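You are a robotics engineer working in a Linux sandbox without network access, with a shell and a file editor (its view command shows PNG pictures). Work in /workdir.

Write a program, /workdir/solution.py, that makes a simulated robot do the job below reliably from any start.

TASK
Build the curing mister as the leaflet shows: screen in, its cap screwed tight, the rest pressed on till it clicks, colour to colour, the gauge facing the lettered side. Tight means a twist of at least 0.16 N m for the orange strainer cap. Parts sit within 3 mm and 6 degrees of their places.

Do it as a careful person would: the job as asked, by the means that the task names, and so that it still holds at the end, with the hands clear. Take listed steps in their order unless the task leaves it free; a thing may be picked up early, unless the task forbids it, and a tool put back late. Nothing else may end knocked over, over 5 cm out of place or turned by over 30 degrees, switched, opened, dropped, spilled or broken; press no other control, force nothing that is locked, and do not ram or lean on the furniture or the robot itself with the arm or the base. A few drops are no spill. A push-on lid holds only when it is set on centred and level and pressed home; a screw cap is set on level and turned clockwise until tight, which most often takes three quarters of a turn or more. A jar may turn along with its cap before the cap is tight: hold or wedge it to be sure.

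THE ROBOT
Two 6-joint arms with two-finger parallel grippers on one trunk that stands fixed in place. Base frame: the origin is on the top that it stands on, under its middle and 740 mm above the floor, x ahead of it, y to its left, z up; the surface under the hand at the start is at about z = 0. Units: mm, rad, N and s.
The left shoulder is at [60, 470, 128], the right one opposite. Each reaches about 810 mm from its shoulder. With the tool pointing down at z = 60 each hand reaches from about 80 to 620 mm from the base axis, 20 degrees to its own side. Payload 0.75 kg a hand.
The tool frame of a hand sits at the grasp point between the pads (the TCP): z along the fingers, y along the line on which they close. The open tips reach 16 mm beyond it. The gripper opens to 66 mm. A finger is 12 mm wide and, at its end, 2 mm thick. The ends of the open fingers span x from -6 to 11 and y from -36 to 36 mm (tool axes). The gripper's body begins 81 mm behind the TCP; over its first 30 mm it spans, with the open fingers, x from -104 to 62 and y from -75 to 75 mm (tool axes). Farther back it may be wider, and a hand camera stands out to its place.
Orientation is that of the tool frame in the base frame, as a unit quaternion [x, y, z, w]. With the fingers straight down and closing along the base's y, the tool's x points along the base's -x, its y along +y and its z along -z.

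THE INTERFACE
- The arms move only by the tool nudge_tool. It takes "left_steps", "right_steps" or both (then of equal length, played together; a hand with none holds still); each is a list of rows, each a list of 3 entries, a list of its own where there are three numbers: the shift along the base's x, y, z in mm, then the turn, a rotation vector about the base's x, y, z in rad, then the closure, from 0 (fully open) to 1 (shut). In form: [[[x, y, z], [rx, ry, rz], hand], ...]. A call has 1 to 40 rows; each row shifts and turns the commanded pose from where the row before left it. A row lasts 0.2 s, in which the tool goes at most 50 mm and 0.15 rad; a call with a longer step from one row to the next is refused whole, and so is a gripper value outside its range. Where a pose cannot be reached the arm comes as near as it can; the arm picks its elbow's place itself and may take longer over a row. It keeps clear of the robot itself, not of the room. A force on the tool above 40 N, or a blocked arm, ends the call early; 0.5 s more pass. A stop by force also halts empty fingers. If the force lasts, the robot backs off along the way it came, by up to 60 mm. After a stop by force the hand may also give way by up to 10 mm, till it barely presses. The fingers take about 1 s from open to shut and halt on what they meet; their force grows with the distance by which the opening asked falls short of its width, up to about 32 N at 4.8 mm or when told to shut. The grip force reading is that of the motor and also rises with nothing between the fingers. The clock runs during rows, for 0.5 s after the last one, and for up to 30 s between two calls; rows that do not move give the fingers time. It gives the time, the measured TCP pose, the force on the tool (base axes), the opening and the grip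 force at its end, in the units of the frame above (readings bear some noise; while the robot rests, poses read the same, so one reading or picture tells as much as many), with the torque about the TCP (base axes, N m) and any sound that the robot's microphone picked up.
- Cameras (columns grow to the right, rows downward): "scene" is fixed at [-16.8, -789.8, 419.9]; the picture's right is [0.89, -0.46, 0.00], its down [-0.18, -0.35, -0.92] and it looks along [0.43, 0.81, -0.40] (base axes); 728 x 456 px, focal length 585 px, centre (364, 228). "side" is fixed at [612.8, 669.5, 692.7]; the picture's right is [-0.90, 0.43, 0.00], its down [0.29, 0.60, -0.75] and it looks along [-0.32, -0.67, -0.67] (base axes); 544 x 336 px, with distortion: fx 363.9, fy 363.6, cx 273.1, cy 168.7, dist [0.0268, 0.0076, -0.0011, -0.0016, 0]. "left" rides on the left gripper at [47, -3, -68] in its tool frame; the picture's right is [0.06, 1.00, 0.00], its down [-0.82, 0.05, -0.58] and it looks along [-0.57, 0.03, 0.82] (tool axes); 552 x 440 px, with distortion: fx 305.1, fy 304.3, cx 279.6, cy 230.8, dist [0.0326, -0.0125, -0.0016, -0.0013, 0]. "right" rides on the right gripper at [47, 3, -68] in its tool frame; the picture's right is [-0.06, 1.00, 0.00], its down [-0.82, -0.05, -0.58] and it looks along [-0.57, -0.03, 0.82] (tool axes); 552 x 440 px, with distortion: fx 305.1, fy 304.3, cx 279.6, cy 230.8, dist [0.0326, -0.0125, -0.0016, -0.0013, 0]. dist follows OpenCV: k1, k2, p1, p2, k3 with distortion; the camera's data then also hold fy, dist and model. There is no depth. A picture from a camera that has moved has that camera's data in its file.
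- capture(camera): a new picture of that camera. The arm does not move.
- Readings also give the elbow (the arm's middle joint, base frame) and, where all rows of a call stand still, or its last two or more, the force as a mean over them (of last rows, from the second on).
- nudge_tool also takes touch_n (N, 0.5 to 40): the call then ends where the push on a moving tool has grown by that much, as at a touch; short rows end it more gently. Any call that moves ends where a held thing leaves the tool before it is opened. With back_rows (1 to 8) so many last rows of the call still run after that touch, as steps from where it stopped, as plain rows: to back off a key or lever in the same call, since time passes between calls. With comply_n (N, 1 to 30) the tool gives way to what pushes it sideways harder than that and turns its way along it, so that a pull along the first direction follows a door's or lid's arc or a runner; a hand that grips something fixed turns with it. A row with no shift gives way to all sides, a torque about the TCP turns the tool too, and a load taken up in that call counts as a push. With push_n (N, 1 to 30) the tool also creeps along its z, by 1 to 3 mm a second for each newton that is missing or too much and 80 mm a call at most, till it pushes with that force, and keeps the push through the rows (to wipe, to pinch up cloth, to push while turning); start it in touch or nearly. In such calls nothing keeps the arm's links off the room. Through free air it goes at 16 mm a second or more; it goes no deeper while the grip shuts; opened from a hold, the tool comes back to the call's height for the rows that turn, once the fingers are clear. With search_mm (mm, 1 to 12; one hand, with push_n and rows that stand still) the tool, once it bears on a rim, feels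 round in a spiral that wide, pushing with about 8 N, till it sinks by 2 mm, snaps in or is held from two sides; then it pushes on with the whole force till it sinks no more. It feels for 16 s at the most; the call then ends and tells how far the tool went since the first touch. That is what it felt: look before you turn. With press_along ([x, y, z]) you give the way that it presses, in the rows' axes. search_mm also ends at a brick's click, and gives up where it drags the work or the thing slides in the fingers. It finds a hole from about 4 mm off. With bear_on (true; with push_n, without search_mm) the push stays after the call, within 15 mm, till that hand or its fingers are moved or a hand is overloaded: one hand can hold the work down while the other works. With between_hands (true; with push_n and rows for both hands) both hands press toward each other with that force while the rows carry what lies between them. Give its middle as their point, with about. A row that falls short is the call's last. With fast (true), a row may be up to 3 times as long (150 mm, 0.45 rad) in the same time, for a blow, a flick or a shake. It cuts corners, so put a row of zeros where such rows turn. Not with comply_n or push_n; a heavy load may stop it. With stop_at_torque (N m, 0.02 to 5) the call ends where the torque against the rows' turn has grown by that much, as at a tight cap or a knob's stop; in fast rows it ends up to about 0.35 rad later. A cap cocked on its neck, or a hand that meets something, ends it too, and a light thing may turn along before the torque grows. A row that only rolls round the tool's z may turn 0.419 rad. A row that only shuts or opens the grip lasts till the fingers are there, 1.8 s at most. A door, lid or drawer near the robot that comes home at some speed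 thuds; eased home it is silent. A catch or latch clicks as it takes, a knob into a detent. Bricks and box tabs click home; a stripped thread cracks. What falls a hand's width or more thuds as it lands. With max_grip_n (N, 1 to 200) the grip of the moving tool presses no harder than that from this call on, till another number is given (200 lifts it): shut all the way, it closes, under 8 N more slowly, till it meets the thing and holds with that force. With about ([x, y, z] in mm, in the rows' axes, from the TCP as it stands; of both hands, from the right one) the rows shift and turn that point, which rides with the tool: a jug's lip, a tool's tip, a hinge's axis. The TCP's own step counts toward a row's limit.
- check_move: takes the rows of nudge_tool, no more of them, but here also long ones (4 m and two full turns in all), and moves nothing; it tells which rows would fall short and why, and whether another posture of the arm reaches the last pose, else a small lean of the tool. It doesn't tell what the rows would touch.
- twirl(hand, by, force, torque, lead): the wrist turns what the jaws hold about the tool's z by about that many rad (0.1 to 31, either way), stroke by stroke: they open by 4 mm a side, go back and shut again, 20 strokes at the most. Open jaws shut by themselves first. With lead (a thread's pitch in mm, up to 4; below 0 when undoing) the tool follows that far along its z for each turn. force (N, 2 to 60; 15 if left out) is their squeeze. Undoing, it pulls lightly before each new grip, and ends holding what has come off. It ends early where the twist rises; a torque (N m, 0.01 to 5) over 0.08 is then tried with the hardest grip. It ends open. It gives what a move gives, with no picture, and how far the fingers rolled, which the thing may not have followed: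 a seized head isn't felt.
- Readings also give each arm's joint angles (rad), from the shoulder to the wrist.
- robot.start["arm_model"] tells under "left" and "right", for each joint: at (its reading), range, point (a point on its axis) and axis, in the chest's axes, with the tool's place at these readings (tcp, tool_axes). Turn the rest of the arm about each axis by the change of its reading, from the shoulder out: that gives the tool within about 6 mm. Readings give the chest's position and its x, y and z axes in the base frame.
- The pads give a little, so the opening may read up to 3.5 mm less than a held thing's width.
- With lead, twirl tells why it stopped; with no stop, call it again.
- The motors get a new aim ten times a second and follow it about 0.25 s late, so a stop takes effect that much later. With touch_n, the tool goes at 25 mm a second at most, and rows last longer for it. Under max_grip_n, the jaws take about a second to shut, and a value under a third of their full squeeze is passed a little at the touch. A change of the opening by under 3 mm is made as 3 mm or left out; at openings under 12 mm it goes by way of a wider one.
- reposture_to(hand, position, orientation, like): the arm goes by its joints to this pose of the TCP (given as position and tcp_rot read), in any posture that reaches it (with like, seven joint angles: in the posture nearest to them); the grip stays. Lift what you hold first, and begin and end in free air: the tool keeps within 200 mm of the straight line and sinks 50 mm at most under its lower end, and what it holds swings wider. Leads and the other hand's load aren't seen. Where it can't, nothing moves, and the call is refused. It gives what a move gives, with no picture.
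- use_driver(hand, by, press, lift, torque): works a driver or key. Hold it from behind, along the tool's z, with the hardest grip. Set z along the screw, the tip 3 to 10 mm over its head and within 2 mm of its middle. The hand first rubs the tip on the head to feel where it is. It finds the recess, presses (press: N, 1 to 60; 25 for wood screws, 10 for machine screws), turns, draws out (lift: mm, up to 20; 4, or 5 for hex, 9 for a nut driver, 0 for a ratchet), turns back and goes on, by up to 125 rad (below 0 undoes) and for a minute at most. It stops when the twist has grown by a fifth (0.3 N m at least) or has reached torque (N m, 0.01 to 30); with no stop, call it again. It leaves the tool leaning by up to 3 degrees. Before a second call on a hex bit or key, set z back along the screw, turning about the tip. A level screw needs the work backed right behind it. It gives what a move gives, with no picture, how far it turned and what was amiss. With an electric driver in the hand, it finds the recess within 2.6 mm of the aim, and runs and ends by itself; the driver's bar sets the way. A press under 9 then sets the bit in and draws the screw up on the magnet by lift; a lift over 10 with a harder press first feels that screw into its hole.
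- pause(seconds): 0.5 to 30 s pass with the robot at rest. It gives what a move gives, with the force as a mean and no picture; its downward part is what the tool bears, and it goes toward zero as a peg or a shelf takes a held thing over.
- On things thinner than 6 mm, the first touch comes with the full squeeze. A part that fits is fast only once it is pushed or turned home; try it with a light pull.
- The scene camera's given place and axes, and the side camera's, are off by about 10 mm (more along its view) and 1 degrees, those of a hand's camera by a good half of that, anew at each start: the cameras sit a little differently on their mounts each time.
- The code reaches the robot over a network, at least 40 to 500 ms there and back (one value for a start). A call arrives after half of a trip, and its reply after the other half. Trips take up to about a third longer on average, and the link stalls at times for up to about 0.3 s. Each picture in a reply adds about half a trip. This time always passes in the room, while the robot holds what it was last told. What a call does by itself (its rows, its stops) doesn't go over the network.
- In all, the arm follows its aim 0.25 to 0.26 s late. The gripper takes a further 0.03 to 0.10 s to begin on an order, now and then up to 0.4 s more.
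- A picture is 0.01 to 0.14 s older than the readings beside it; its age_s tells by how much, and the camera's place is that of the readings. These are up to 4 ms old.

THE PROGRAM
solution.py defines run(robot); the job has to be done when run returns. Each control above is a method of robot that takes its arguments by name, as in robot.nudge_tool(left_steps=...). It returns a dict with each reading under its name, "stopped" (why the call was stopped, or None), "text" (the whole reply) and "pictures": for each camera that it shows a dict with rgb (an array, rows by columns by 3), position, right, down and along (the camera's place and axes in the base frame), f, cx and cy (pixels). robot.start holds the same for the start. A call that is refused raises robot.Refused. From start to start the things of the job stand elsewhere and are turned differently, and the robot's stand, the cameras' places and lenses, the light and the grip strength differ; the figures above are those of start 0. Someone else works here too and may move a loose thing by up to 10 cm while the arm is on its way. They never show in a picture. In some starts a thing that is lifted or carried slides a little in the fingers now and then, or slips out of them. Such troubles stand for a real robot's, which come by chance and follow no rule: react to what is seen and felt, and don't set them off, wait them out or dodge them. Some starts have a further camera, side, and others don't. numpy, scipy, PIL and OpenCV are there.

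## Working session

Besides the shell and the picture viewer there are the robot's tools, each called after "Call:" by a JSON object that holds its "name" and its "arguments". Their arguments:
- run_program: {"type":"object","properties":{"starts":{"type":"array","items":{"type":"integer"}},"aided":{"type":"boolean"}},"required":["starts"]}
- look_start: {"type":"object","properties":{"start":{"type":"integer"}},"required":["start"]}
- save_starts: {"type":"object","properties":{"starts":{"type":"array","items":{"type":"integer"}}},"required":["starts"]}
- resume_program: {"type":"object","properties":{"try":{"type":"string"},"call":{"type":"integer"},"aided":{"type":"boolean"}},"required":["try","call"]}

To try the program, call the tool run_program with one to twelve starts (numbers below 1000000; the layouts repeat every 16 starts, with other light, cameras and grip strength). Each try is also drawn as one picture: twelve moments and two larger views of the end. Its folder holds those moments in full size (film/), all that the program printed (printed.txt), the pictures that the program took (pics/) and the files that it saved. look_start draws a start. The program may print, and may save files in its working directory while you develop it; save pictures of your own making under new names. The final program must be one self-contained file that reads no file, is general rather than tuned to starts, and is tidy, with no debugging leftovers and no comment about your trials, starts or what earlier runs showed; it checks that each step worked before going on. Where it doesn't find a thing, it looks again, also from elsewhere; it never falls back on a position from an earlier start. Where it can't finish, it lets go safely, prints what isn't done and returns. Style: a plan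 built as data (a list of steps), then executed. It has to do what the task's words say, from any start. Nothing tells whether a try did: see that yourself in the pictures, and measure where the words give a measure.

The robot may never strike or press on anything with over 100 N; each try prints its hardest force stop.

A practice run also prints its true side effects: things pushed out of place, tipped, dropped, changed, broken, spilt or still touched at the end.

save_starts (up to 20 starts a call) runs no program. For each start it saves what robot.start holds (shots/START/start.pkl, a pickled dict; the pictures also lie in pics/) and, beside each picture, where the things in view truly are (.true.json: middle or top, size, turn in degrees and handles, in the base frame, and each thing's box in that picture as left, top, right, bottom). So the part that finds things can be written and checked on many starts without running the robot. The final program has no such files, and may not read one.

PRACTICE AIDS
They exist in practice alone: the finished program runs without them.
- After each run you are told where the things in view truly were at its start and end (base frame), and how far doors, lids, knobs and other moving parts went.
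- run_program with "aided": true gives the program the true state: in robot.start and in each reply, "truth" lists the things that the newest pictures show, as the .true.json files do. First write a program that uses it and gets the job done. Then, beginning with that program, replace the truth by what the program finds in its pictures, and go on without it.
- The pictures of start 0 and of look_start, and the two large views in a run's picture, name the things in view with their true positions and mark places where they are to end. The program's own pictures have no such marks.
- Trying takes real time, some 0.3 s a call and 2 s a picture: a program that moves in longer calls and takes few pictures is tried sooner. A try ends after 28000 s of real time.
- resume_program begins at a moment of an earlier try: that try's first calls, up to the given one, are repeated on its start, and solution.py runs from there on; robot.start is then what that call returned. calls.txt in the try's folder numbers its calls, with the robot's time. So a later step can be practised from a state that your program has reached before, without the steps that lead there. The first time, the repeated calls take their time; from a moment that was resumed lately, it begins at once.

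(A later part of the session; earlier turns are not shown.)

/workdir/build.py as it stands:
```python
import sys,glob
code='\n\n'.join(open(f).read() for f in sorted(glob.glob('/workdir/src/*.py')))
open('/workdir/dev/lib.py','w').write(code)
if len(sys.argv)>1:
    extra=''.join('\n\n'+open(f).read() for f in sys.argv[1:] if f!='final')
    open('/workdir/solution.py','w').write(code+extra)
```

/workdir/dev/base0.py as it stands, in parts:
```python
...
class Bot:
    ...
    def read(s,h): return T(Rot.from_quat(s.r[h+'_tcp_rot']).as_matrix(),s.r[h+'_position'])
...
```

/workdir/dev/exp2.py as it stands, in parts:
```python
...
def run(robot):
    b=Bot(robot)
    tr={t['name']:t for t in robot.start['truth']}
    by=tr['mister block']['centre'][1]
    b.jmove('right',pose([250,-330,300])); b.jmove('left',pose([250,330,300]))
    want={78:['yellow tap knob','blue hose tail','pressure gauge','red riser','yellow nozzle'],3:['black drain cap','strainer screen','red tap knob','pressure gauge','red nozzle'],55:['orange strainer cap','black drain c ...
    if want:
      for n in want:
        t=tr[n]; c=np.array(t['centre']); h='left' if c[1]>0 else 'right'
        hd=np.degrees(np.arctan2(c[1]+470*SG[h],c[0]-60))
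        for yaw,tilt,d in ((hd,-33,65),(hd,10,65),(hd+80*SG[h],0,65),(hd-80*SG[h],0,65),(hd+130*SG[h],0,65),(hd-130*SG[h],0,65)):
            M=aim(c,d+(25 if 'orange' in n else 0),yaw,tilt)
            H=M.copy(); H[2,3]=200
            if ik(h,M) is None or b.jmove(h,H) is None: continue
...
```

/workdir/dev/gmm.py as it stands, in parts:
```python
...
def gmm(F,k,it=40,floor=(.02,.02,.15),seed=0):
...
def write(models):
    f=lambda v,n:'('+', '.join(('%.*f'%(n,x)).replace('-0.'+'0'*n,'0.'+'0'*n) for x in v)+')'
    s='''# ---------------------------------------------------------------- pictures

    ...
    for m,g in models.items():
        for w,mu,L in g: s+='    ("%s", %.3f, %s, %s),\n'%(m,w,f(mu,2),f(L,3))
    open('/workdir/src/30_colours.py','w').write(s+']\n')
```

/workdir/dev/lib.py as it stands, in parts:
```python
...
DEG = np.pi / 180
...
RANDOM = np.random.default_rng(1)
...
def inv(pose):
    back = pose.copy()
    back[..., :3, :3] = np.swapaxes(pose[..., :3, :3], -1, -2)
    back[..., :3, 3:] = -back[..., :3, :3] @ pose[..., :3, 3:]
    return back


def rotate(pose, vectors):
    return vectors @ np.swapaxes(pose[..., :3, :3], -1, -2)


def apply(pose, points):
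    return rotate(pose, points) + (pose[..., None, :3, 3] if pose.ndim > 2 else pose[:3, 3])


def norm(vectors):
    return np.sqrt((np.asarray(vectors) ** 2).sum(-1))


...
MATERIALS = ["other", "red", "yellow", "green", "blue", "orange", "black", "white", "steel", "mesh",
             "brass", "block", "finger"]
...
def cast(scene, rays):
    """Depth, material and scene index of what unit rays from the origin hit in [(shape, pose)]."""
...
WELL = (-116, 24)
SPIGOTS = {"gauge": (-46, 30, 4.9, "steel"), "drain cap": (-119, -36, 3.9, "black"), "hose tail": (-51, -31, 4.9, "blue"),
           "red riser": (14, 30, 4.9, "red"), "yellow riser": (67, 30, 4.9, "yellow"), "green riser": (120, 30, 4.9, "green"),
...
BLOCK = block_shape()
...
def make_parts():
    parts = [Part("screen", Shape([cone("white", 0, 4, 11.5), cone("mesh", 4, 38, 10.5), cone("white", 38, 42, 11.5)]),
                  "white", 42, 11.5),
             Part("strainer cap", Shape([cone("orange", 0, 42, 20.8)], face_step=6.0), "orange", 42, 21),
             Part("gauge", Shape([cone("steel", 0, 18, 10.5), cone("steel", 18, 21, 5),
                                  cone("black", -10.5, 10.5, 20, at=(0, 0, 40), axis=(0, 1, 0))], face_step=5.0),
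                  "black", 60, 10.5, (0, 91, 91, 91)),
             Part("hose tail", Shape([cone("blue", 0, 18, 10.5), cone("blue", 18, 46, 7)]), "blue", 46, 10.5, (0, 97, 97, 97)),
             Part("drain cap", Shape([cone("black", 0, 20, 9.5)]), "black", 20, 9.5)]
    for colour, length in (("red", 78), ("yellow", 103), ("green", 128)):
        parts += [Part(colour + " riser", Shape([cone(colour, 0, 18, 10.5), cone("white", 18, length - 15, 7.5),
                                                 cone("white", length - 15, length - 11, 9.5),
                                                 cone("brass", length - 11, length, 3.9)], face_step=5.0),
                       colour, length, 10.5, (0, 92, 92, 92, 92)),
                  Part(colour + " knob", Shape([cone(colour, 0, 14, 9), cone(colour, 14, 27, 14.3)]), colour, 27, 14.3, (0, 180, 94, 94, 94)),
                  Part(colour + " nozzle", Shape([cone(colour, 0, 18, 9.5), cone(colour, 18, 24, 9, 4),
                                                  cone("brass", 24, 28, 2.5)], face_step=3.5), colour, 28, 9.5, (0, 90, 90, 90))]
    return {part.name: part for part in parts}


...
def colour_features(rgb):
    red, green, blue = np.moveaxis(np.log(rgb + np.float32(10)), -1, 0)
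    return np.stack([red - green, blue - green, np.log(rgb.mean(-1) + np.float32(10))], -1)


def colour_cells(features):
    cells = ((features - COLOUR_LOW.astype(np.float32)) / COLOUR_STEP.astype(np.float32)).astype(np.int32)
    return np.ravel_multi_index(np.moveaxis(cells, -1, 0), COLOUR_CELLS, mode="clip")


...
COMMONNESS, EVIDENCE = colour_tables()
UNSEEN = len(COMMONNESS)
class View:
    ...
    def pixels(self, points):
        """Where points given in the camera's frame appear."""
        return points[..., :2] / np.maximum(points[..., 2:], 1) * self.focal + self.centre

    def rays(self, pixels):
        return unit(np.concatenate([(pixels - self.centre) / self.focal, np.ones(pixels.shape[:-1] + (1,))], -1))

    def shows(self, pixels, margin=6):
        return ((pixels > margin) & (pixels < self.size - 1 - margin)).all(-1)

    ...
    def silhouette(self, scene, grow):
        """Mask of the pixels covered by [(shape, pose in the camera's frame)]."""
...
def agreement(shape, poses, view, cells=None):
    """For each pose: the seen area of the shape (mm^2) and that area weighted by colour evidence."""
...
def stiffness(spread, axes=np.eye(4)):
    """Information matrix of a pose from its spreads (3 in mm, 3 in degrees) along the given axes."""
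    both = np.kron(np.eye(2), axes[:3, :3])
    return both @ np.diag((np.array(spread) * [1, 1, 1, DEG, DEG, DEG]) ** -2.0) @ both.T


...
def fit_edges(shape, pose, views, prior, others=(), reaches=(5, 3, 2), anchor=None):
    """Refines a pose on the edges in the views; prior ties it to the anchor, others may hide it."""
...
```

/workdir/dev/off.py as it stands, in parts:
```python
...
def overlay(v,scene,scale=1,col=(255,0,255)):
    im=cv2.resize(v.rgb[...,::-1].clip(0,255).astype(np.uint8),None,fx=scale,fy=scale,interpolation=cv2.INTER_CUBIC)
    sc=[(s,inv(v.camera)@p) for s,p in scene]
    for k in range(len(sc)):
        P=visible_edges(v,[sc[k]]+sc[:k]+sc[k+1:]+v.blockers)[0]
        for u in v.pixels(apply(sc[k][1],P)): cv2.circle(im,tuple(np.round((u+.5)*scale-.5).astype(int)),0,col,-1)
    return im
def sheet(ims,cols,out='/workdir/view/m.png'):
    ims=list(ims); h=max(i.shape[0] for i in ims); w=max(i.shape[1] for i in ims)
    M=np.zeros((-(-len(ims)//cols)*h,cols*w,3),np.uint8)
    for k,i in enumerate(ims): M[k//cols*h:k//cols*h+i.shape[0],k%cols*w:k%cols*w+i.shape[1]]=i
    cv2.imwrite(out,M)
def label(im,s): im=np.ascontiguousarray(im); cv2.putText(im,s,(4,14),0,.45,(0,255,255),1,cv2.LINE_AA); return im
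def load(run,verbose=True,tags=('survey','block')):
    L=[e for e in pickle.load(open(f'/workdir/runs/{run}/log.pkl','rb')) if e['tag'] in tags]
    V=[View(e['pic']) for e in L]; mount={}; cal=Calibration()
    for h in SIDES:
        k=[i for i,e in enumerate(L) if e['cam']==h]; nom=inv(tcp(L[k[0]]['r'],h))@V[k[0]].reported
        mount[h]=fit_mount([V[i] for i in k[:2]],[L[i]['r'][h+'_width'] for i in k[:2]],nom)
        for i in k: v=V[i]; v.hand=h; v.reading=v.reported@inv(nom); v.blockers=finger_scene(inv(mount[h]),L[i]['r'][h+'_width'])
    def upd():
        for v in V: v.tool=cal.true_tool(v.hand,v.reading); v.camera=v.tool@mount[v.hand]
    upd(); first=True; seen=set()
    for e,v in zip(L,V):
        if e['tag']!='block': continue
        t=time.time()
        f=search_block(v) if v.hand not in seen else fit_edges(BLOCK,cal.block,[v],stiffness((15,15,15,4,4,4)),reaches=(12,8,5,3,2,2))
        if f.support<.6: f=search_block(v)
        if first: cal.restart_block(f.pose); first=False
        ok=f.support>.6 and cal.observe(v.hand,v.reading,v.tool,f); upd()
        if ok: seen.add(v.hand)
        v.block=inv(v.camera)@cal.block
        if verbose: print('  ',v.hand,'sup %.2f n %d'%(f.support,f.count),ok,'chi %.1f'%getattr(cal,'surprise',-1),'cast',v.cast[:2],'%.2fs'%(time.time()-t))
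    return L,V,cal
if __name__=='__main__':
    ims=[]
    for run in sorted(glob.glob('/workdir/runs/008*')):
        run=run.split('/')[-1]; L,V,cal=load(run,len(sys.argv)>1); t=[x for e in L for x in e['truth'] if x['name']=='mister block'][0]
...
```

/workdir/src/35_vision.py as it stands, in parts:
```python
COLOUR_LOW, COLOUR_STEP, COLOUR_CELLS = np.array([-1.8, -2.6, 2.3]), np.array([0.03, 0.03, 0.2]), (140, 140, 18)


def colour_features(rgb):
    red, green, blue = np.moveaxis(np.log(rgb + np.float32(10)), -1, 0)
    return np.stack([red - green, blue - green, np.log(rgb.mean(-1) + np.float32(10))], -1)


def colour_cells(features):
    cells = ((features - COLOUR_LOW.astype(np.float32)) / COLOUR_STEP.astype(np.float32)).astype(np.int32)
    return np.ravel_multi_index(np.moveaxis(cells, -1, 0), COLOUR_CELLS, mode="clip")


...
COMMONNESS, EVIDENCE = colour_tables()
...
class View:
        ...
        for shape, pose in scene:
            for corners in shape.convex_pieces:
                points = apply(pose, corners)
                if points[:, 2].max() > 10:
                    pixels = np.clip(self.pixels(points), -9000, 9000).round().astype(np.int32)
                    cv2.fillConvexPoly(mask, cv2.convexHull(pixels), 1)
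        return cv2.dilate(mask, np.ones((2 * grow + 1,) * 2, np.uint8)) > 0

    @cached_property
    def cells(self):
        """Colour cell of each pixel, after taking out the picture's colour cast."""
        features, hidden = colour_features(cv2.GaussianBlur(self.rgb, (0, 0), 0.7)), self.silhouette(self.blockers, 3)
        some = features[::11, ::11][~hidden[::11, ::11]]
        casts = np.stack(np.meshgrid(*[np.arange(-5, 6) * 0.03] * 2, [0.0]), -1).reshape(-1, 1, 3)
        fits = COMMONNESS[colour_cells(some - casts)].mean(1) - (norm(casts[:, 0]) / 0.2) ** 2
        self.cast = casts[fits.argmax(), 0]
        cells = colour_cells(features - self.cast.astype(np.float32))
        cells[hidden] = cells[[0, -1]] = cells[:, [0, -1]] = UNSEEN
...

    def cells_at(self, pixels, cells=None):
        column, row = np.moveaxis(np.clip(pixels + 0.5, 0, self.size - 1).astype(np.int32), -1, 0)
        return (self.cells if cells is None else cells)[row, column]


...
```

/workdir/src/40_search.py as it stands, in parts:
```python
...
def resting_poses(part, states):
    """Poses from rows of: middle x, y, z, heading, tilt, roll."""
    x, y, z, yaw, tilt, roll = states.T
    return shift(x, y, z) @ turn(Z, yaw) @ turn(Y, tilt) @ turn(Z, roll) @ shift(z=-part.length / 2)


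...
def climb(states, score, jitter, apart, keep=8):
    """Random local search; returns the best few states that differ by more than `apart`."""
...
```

View /workdir/view/m.png

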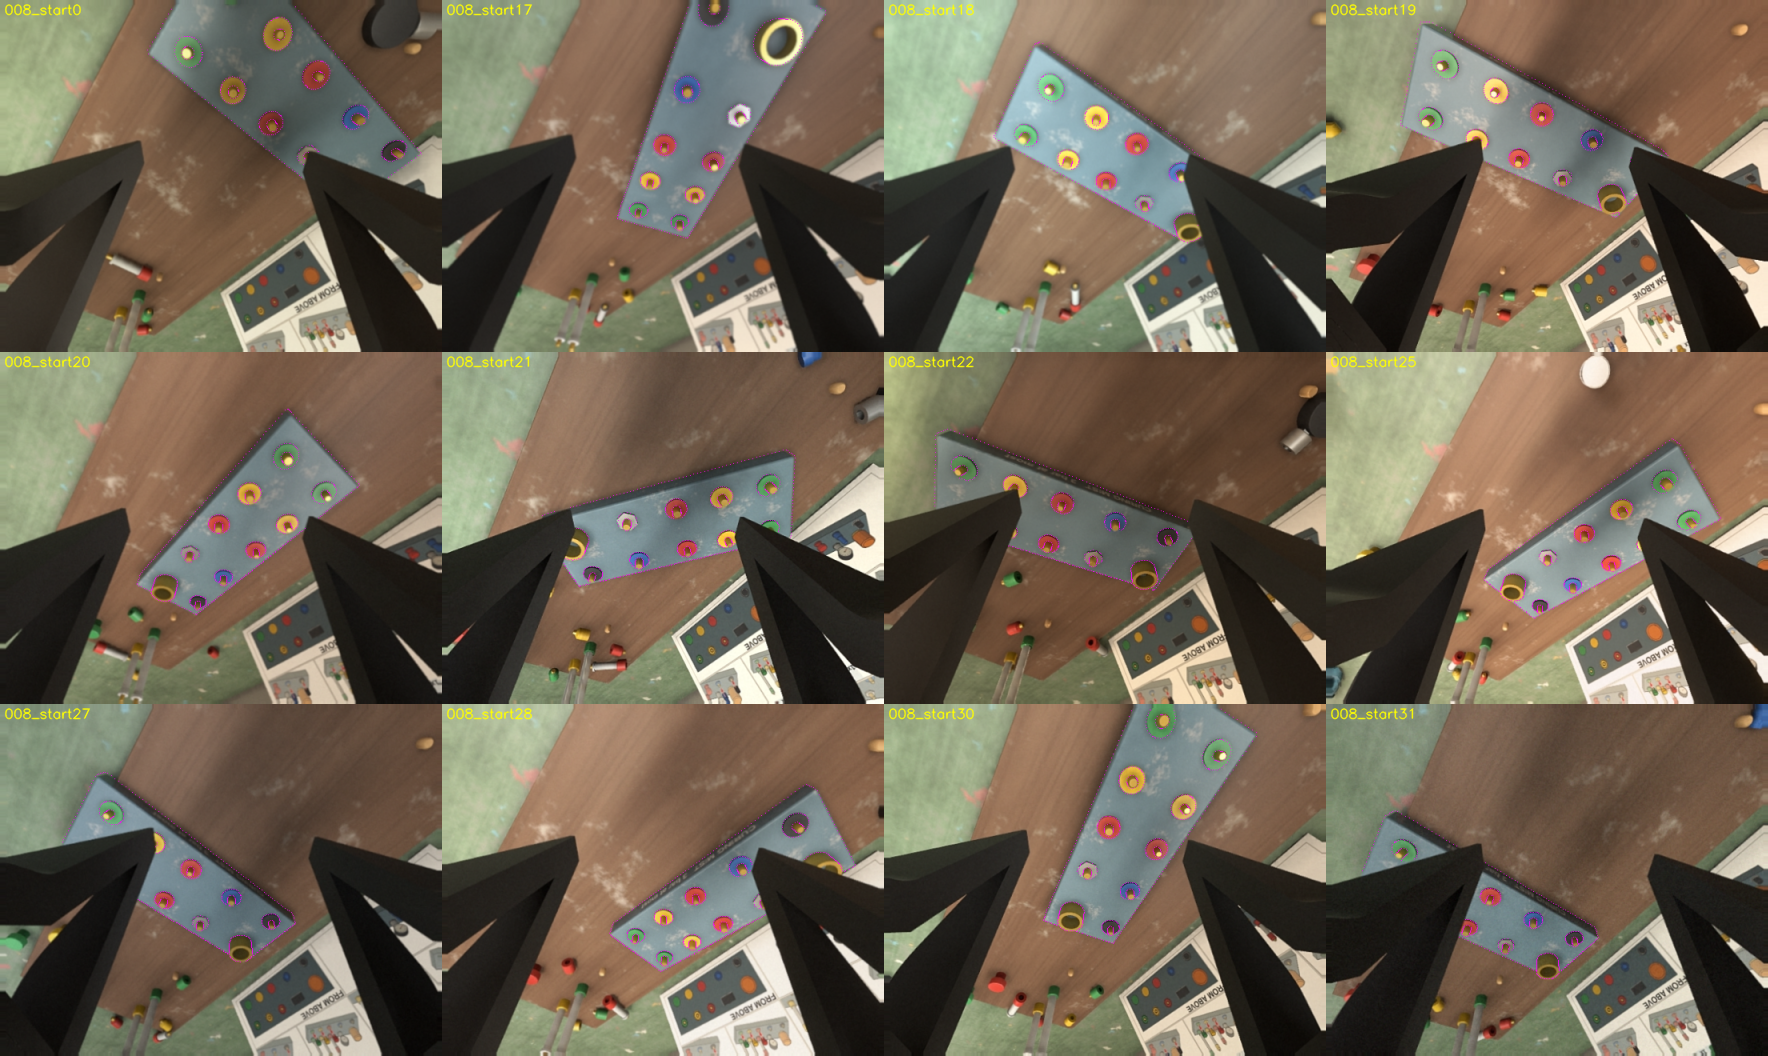

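```bash
cd /workdir && cat > dev/col1.py <<'EOF'
from off import *
from gmm import *
NAMES={'strainer screen':'screen','orange strainer cap':'strainer cap','pressure gauge':'gauge','blue hose tail':'hose tail','black drain cap':'drain cap'}
def tname(n): return NAMES.get(n,n.replace(' tap',''))
if __name__=='__main__':
  parts=make_parts(); S={m:[] for m in MATERIALS}; crops=[]; sup={}
  uv=np.stack(np.meshgrid(np.arange(4,548,4.),np.arange(4,436,4.)),-1)
  for run in sorted(glob.glob('/workdir/runs/008*')):
    run=run.split('/')[-1]; L,V,cal=load(run,False); truth={tname(x['name']):x for e in L for x in e['truth']}
    for e,v in zip(L,V):
        F=colour_features(cv2.GaussianBlur(v.rgb,(0,0),.7))-(v.cells is None or v.cast); hid=v.cells==UNSEEN; fg=v.silhouette([(BLOCK,inv(v.camera)@cal.block)],6)
        for n,p in parts.items():
            t=truth[n]; c=np.array(t['centre']); u=v.pixels(apply(inv(v.camera),c[None]))[0]; d=norm(c-v.camera[:3,3])
            m=np.zeros(fg.shape,np.uint8); cv2.circle(m,tuple(u.clip(-999,2000).astype(int).tolist()),int((p.length/2+16)*305/d*1.2),1,-1); fg|=m>0
            if not v.shows(u,25) or d>380 or hid[int(u[1]),int(u[0])]: continue
            tl=t['tilt']; N=600; st=np.c_[c+RANDOM.normal(size=(N,3))*[4,4,0],RANDOM.uniform(-np.pi,np.pi,N),np.full(N,tl*DEG),np.full(N,np.pi/2)]
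            best=climb(st,lambda s:agreement(p.shape,resting_poses(p,s),v)[1]-norm(s[:,:3]-c)**2*.5,lambda s:np.array([3,3,0,.2,0,0]),[5,5,9,.6,1,1],4)
            f=max((fit_edges(p.shape,P,[v],stiffness((4,4,2,5,5,15))) for P in resting_poses(p,best)),key=lambda f:f.support)
            sup.setdefault(n.split()[-1] if n.split()[0] in('red','green','yellow') else n,[]).append(f.support)
            if RANDOM.random()<.22: crops.append((n,label(overlay(v,[(p.shape,f.pose)],3)[max(0,int(u[1]*3)-90):,max(0,int(u[0]*3)-90):][:180,:180],'%.2f'%f.support)))
            if f.support<.55: continue
            px=np.argwhere(v.silhouette([(p.shape,inv(v.camera)@f.pose)],3))[:,::-1]; mm=np.zeros(fg.shape,np.uint8)
            mm[px[:,1],px[:,0]]=cast([(p.shape,inv(v.camera)@f.pose)],v.rays(px.astype(float)))[1]; k=np.ones((3,3),np.uint8); ok=(cv2.erode(mm,k)==cv2.dilate(mm,k))&~hid
            for j in np.unique(mm)[1:]: x=F[ok&(mm==j)]; S[MATERIALS[j]].append(x[RANDOM.permutation(len(x))[:300]])
        if e['tag']=='block':
            f=fit_edges(BLOCK,cal.block,[v],stiffness((3,3,3,1,1,1))); u2=np.stack(np.meshgrid(np.arange(4,548,2.),np.arange(4,436,2.)),-1)
            mm=cast([(BLOCK,inv(v.camera)@f.pose)],v.rays(u2.reshape(-1,2)))[1].reshape(u2.shape[:2]).astype(np.uint8); k=np.ones((3,3),np.uint8); ok=(cv2.erode(mm,k)==cv2.dilate(mm,k))&~hid[4:436:2,4:548:2]
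            for j in np.unique(mm)[1:]: x=F[4:436:2,4:548:2][ok&(mm==j)]; S[MATERIALS[j]].append(x[RANDOM.permutation(len(x))[:400 if MATERIALS[j]=='block' else 40]])
        r=rotate(v.camera,v.rays(np.stack(np.meshgrid(np.arange(552.),np.arange(440.)),-1))); g=v.camera[:3,3]-r*(v.camera[2,3]/np.minimum(r[...,2:],-.01))
        zone=(g[...,0]>60)&(g[...,0]<620)&(abs(g[...,1])<560)&~((g[...,0]>525)&(abs(g[...,1]-45)<220))&(np.hypot(g[...,0]-60,abs(g[...,1])-470)>150)
        x=F[~fg&~hid&zone]; S['other'].append(x[RANDOM.permutation(len(x))[:1500]])
  S={m:np.vstack(x) for m,x in S.items() if x}; pickle.dump(S,open('dev/colours.pkl','wb'))
  for k,x in sup.items(): print(k,len(x),np.quantile(x,[.1,.5,.9]))
  print({m:len(x) for m,x in S.items()})
  crops.sort(key=lambda c:c[0].split()[-1]); sheet([c[1] for c in crops][:110],11)
EOF
time python3 dev/col1.py
```

```text
strainer cap 23 [0.85 0.93 0.98]
drain cap 27 [0.93 1.   1.  ]
screen 23 [0.85 0.96 1.  ]
gauge 22 [0.73 0.85 0.89]
hose tail 22 [0.79 0.92 0.96]
knob 76 [0.75 0.9  0.97]
nozzle 66 [0.61 0.84 0.96]
riser 60 [0.66 0.9  0.96]
{'other': 252000, 'red': 21215, 'yellow': 19412, 'green': 19102, 'blue': 8718, 'orange': 6900, 'black': 15853, 'white': 22783, 'steel': 7200, 'mesh': 3194, 'brass': 10018, 'block': 28800}
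real	0m51.387s
user	0m57.444s
sys	0m1.149s
```

View /workdir/view/m.png

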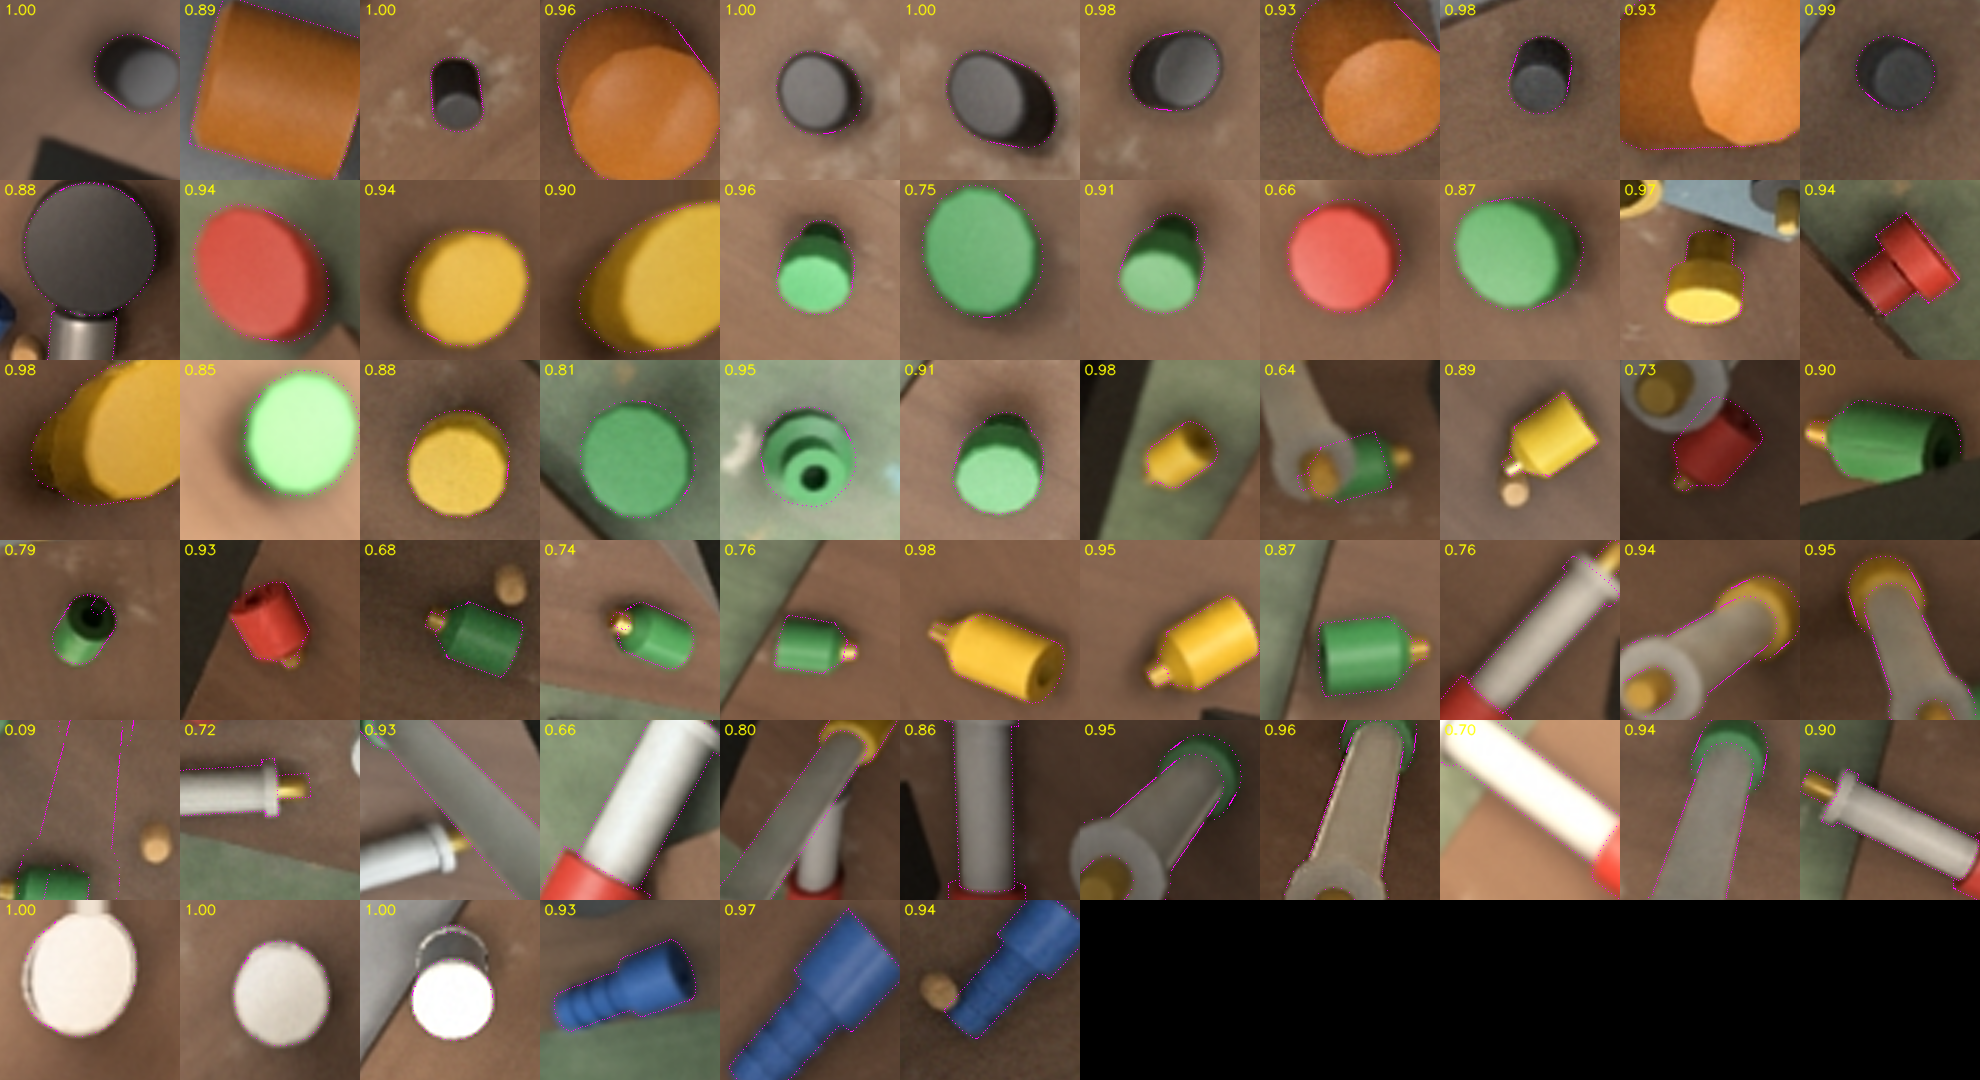

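```bash
cd /workdir && cat > dev/col2.py <<'EOF'
from off import *
from gmm import *
S=pickle.load(open('dev/colours.pkl','rb'))
K=dict(other=7,red=2,yellow=3,green=3,blue=2,orange=2,black=2,white=3,steel=2,mesh=2,brass=3,block=2)
M={m:gmm(S[m],k,floor=(.018,.018,.15) if m=='other' else (.025,.025,.2)) for m,k in K.items()}
write(M)
EOF
python3 dev/col2.py && python3 build.py && cat src/30_colours.py && cat > dev/t_col.py <<'EOF'
from off import *
S=pickle.load(open('dev/colours.pkl','rb'))
print('        '+' '.join(m[:6].rjust(6) for m in MATERIALS[:-1]))
for m,F in S.items(): print(m.ljust(7),' '.join('%6.2f'%x for x in EVIDENCE[colour_cells(F)].mean(0)[:-1]),'  >.3: %.2f'%(EVIDENCE[colour_cells(F),MATERIALS.index(m)]>.3).mean())
ims=[]
for run,i in (('008_start19',0),('008_start22',2),('008_start27',7),('008_start31',7)):
    L,V,cal=load(run,False); v=V[i]; E=EVIDENCE[v.cells]; ims.append(v.rgb[...,::-1].astype(np.uint8))
    for c in (('red','green','blue'),('black','white','mesh')): ims.append((E[...,[MATERIALS.index(k) for k in c[::-1]]].clip(0,1)*255).astype(np.uint8))
sheet([cv2.resize(i,None,fx=.6,fy=.6,interpolation=cv2.INTER_AREA) for i in ims],6)
EOF
python3 dev/t_col.py
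```

```text
# ---------------------------------------------------------------- pictures

# The materials' colours as mixtures over log(red / green), log(blue / green) and log(brightness):
# material, share, mean, lower triangle of the covariance's root. "other" is the background.
COLOURS = [
    ("other", 0.577, (0.27, -0.22, 4.68), (0.032, -0.016, 0.029, -0.056, -0.010, 0.260)),
    ("other", 0.173, (-0.06, -0.22, 4.93), (0.027, 0.005, 0.034, -0.015, 0.096, 0.264)),
    ("other", 0.142, (0.26, -0.22, 4.69), (0.034, -0.018, 0.029, -0.068, -0.008, 0.260)),
    ("other", 0.056, (-0.05, -0.22, 4.93), (0.032, 0.005, 0.035, -0.025, 0.095, 0.266)),
    ("other", 0.050, (0.04, -0.03, 4.99), (0.027, -0.008, 0.024, -0.006, 0.023, 0.276)),
    ("other", 0.001, (0.27, -0.22, 4.68), (0.032, -0.016, 0.029, -0.056, -0.010, 0.260)),
    ("other", 0.000, (-0.47, -0.49, 4.32), (0.021, 0.020, 0.042, 0.157, 0.342, 0.277)),
    ("red", 0.664, (0.79, -0.13, 4.88), (0.163, -0.031, 0.038, -0.159, 0.022, 0.270)),
    ("red", 0.336, (1.00, -0.22, 4.46), (0.078, -0.009, 0.051, -0.045, 0.123, 0.334)),
    ("yellow", 0.442, (0.24, -0.94, 4.87), (0.050, -0.054, 0.147, -0.211, 0.001, 0.311)),
    ("yellow", 0.337, (0.12, -0.69, 5.26), (0.084, -0.168, 0.141, -0.140, 0.029, 0.226)),
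    ("yellow", 0.221, (0.28, -1.20, 4.66), (0.045, -0.034, 0.112, -0.200, 0.024, 0.330)),
    ("green", 0.840, (-0.46, -0.44, 4.80), (0.091, 0.064, 0.048, 0.129, 0.146, 0.304)),
    ("green", 0.142, (-0.38, -0.54, 4.16), (0.112, 0.028, 0.056, 0.000, 0.081, 0.350)),
    ("green", 0.018, (0.13, -0.54, 4.87), (0.127, -0.201, 0.253, -0.008, -0.050, 0.318)),
    ("blue", 0.989, (-0.36, 0.41, 4.61), (0.078, -0.035, 0.034, 0.029, -0.061, 0.300)),
    ("blue", 0.011, (-0.10, 0.15, 4.45), (0.054, 0.005, 0.137, -0.158, -0.574, 0.315)),
    ("orange", 0.904, (0.51, -0.72, 4.78), (0.062, -0.103, 0.104, -0.207, -0.045, 0.301)),
    ("orange", 0.096, (0.34, -0.56, 5.19), (0.081, -0.067, 0.100, -0.097, -0.001, 0.222)),
    ("black", 0.863, (0.06, -0.04, 4.32), (0.035, -0.008, 0.031, -0.060, 0.059, 0.359)),
    ("black", 0.137, (0.17, -0.13, 3.65), (0.055, -0.033, 0.042, -0.028, 0.029, 0.319)),
    ("white", 0.974, (0.05, -0.07, 5.14), (0.041, -0.026, 0.045, -0.150, 0.167, 0.317)),
    ("white", 0.016, (0.05, -0.13, 4.74), (0.054, 0.015, 0.038, 0.036, -0.004, 0.266)),
    ("white", 0.009, (0.16, -0.38, 4.69), (0.044, -0.119, 0.127, -0.093, 0.074, 0.293)),
    ("steel", 0.993, (0.07, -0.07, 4.88), (0.041, -0.022, 0.037, -0.174, 0.120, 0.339)),
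    ("steel", 0.007, (0.07, -0.21, 4.36), (0.080, -0.035, 0.040, 0.156, -0.007, 0.254)),
    ("mesh", 0.764, (0.18, -0.15, 4.32), (0.051, -0.041, 0.039, -0.073, 0.049, 0.251)),
    ("mesh", 0.236, (0.06, -0.05, 4.45), (0.035, -0.010, 0.034, -0.051, 0.048, 0.248)),
    ("brass", 0.846, (0.23, -0.67, 4.66), (0.054, -0.067, 0.095, -0.061, 0.085, 0.349)),
    ("brass", 0.091, (0.06, -0.17, 5.18), (0.057, -0.062, 0.069, 0.001, 0.027, 0.467)),
    ("brass", 0.064, (0.20, -0.44, 4.89), (0.146, -0.119, 0.117, -0.265, -0.036, 0.318)),
    ("block", 0.963, (-0.09, 0.02, 4.87), (0.039, -0.009, 0.030, -0.032, 0.036, 0.327)),
    ("block", 0.037, (0.06, -0.08, 4.23), (0.080, -0.042, 0.038, 0.042, 0.009, 0.361)),
]
         other    red yellow  green   blue orange  black  white  steel   mesh  brass  block
other    -0.02  -1.00  -1.00  -1.00  -1.00  -1.00  -0.94  -0.90  -0.90  -0.87  -0.98  -0.99   >.3: 0.00
red      -0.99   0.95  -0.99  -1.00  -1.00  -0.99  -0.99  -0.98  -0.98  -0.99  -0.98  -0.99   >.3: 0.98
yellow   -0.99  -0.99   0.96  -0.86  -1.00  -0.98  -1.00  -0.98  -0.99  -1.00  -0.11  -1.00   >.3: 0.98
green    -0.99  -1.00  -0.97   0.97  -1.00  -1.00  -1.00  -0.99  -0.99  -1.00  -0.97  -1.00   >.3: 0.98
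blue     -1.00  -1.00  -1.00  -1.00   0.99  -1.00  -1.00  -1.00  -1.00  -1.00  -1.00  -0.99   >.3: 0.99
orange   -0.99  -1.00  -0.95  -0.99  -1.00   0.99  -1.00  -1.00  -1.00  -1.00  -0.75  -1.00   >.3: 1.00
black    -0.74  -1.00  -1.00  -1.00  -1.00  -1.00   0.94  -0.47   0.37   0.77  -1.00  -0.49   >.3: 0.98
white    -0.60  -1.00  -0.99  -0.99  -1.00  -1.00  -0.27   0.96   0.95  -0.46  -0.56  -0.81   >.3: 0.98
steel    -0.55  -1.00  -1.00  -1.00  -1.00  -1.00   0.18   0.78   0.91   0.03  -0.88  -0.77   >.3: 0.99
mesh     -0.55  -1.00  -1.00  -1.00  -1.00  -1.00  -0.01  -0.40   0.14   0.87  -1.00  -0.70   >.3: 0.92
brass    -0.96  -1.00   0.48  -0.77  -1.00  -0.79  -0.97  -0.68  -0.88  -0.96   0.93  -0.98   >.3: 0.96
block    -0.97  -1.00  -1.00  -1.00  -1.00  -1.00  -0.71  -0.74  -0.75  -0.82  -0.93   0.95   >.3: 0.97
```

View /workdir/view/m.png

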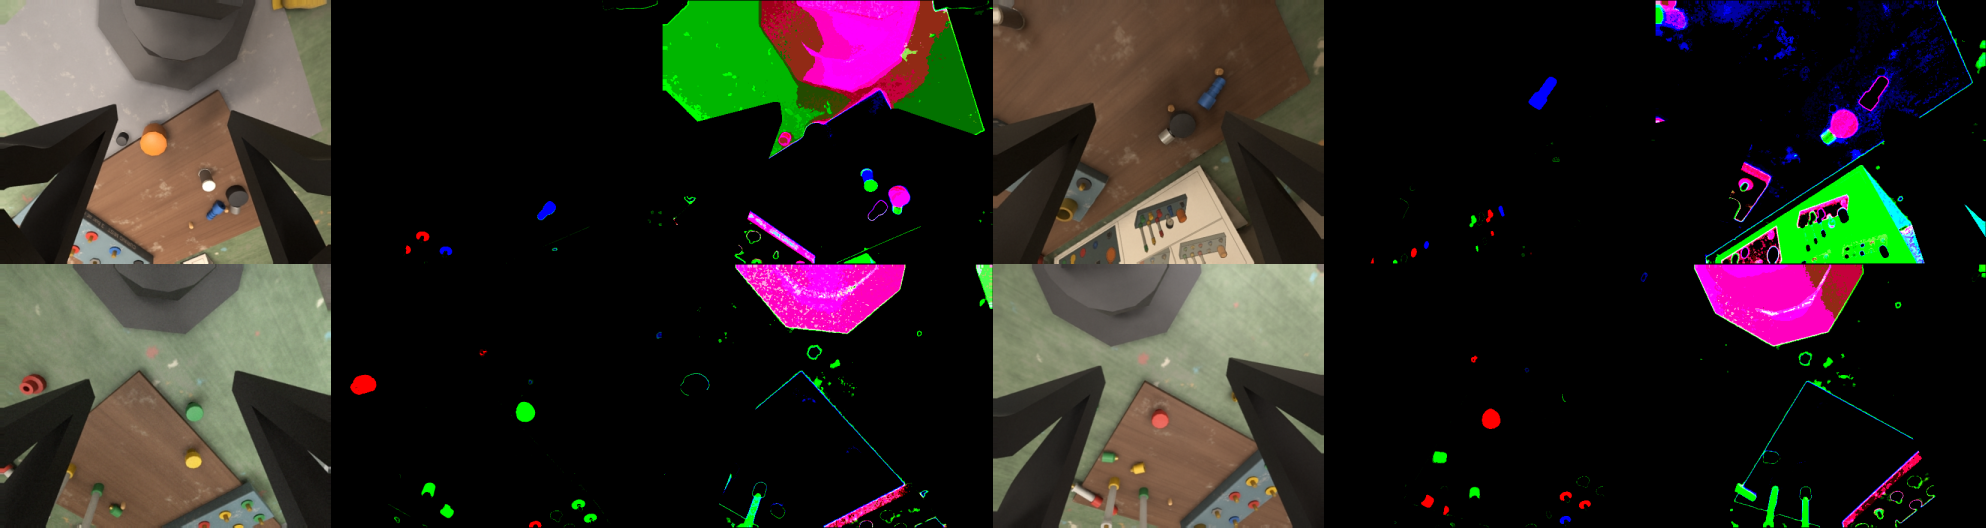

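```bash
cd /workdir && python3 - <<'EOF'
s=open('/workdir/src/35_vision.py').read()
i=s.index('def colour_features'); j=s.index('def colour_cells')
s=s[:i]+s[j:]
s=s.replace("np.array([-1.8, -2.6, 2.3]), np.array([0.03, 0.03, 0.2]), (140, 140, 18)","np.array([-1.1, -1.8, -2.0]), np.array([0.025, 0.025, 0.125]), (104, 104, 30)")
i=s.index('    @cached_property\n    def cells'); j=s.index('    def cells_at')
s=s[:i]+'''    def colours(self, hidden):
        """Each pixel's two log colour ratios, less the picture's cast, and log brightness against its surroundings."""
        rgb = cv2.GaussianBlur(self.rgb, (0, 0), 0.7) + np.float32(10)
        grey = rgb.mean(2)
        small = np.where(hidden, np.median(grey[~hidden]), grey)[4::8, 4::8].clip(0, 255).astype(np.uint8)
        window = int(np.clip(8 * self.focal[0] / max(self.camera[2, 3], 1), 6, 24)) * 2 + 1
        around = cv2.resize(cv2.medianBlur(small, window).astype(np.float32), grey.shape[::-1])
        features = np.log(np.dstack([rgb[..., 0] / rgb[..., 1], rgb[..., 2] / rgb[..., 1], grey / around]))
        some = features[::11, ::11][~hidden[::11, ::11]]
        casts = np.stack(np.meshgrid(*[np.arange(-7, 8) * 0.02] * 2, [0.0]), -1).reshape(-1, 1, 3)
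        fits = COMMONNESS[colour_cells(some - casts)].mean(1) - (norm(casts[:, 0]) / 0.2) ** 2
        return features - casts[fits.argmax(), 0].astype(np.float32)

    @cached_property
    def cells(self):
        hidden = self.silhouette(self.blockers, 3)
        cells = colour_cells(self.colours(hidden))
        cells[hidden] = cells[[0, -1]] = cells[:, [0, -1]] = UNSEEN
        return cells

'''+s[j:]
open('/workdir/src/35_vision.py','w').write(s)
import re
s=open('/workdir/src/30_colours.py').read()
s=re.sub(r', ([345]\.\d\d)\), \(',lambda m:', %.2f), ('%(float(m.group(1))-4.75),s)
open('/workdir/src/30_colours.py','w').write(s)
s=open('/workdir/dev/col1.py').read()
s=s.replace("F=colour_features(cv2.GaussianBlur(v.rgb,(0,0),.7))-(v.cells is None or v.cast); hid=v.cells==UNSEEN;","hid=v.cells==UNSEEN; F=v.colours(hid);").replace("if f.support<.55","if f.support<.72")
open('/workdir/dev/col1.py','w').write(s)
s=open('/workdir/dev/off.py').read().replace(",'cast',v.cast[:2]","")
open('/workdir/dev/off.py','w').write(s)
s=open('/workdir/dev/gmm.py').read().replace("for w,mu,L in g: s+=","for w,mu,L in [x for x in g if x[0]>.02 or m=='other']: s+=").replace("# The materials' colours as mixtures over log(red / green), log(blue / green) and log(brightness):","# The materials' colours as mixtures over log(red / green), log(blue / green) and log(contrast):")
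open('/workdir/dev/gmm.py','w').write(s)
s=open('/workdir/dev/col2.py').read()
s=s.replace("floor=(.018,.018,.15) if m=='other' else (.025,.025,.2))","floor=(.02,.02,.08) if m=='other' else (.028,.028,.15))").replace('other=7','other=6').replace('blue=2','blue=1').replace('steel=2','steel=1')
open('/workdir/dev/col2.py','w').write(s)
EOF
python3 build.py && python3 dev/col1.py && python3 dev/col2.py && python3 build.py && head -12 src/30_colours.py && python3 dev/t_col.py
```

```text
strainer cap 23 [0.87 0.92 0.98]
drain cap 27 [0.87 1.   1.  ]
screen 22 [0.82 0.94 1.  ]
gauge 22 [0.8  0.84 0.9 ]
hose tail 22 [0.82 0.93 0.96]
knob 75 [0.76 0.9  0.97]
nozzle 65 [0.67 0.85 0.96]
riser 60 [0.66 0.91 0.96]
{'other': 252000, 'red': 17183, 'yellow': 18667, 'green': 18126, 'blue': 8416, 'orange': 6900, 'black': 15306, 'white': 20678, 'steel': 7284, 'mesh': 3198, 'brass': 10126, 'block': 28800}
# ---------------------------------------------------------------- pictures

# The materials' colours as mixtures over log(red / green), log(blue / green) and log(contrast):
# material, share, mean, lower triangle of the covariance's root. "other" is the background.
COLOURS = [
    ("other", 0.431, (0.27, -0.22, -0.01), (0.031, -0.015, 0.030, -0.017, 0.003, 0.104)),
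    ("other", 0.294, (0.27, -0.22, -0.01), (0.031, -0.015, 0.030, -0.017, 0.003, 0.104)),
    ("other", 0.223, (-0.05, -0.22, 0.03), (0.029, 0.007, 0.034, 0.002, 0.010, 0.115)),
    ("other", 0.047, (0.04, -0.03, 0.07), (0.024, -0.003, 0.024, -0.003, -0.001, 0.132)),
    ("other", 0.006, (0.10, -0.19, 0.07), (0.051, -0.009, 0.067, -0.059, 0.255, 0.254)),
    ("other", 0.000, (0.48, -0.68, 0.05), (0.030, 0.037, 0.055, -0.091, -0.137, 0.097)),
    ("red", 0.798, (0.83, -0.15, 0.06), (0.158, -0.036, 0.040, -0.086, 0.046, 0.213)),
         other    red yellow  green   blue orange  black  white  steel   mesh  brass  block
other    -0.01  -1.00  -1.00  -1.00  -1.00  -1.00  -0.94  -0.95  -0.93  -0.95  -0.99  -1.00   >.3: 0.00
red      -1.00   0.99  -1.00  -1.00  -1.00  -0.99  -1.00  -1.00  -1.00  -1.00  -0.98  -1.00   >.3: 0.99
yellow   -0.98  -1.00   0.97  -1.00  -1.00  -0.99  -1.00  -0.99  -0.99  -1.00  -0.02  -1.00   >.3: 0.98
green    -1.00  -1.00  -0.99   0.99  -1.00  -1.00  -1.00  -1.00  -1.00  -1.00  -0.96  -1.00   >.3: 0.99
blue     -1.00  -1.00  -1.00  -1.00   1.00  -1.00  -1.00  -1.00  -1.00  -1.00  -0.99  -1.00   >.3: 1.00
orange   -0.99  -1.00  -0.94  -1.00  -1.00   0.99  -1.00  -1.00  -1.00  -1.00  -0.70  -1.00   >.3: 0.99
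black    -0.73  -1.00  -1.00  -1.00  -1.00  -1.00   0.94  -0.84  -0.01   0.70  -1.00  -0.42   >.3: 0.98
white    -0.89  -1.00  -0.99  -1.00  -1.00  -1.00  -0.62   0.97   0.95  -0.64  -0.42  -0.86   >.3: 0.98
steel    -0.71  -1.00  -1.00  -1.00  -1.00  -1.00  -0.18   0.78   0.93  -0.25  -0.77  -0.86   >.3: 0.97
mesh     -0.90  -1.00  -1.00  -1.00  -1.00  -1.00   0.04  -0.56   0.15   0.96  -1.00  -0.64   >.3: 0.98
brass    -0.97  -1.00   0.43  -1.00  -1.00  -0.75  -0.98  -0.82  -0.87  -0.98   0.93  -0.98   >.3: 0.96
block    -0.98  -1.00  -1.00  -1.00  -1.00  -1.00  -0.67  -0.86  -0.85  -0.76  -1.00   0.97   >.3: 0.98
```

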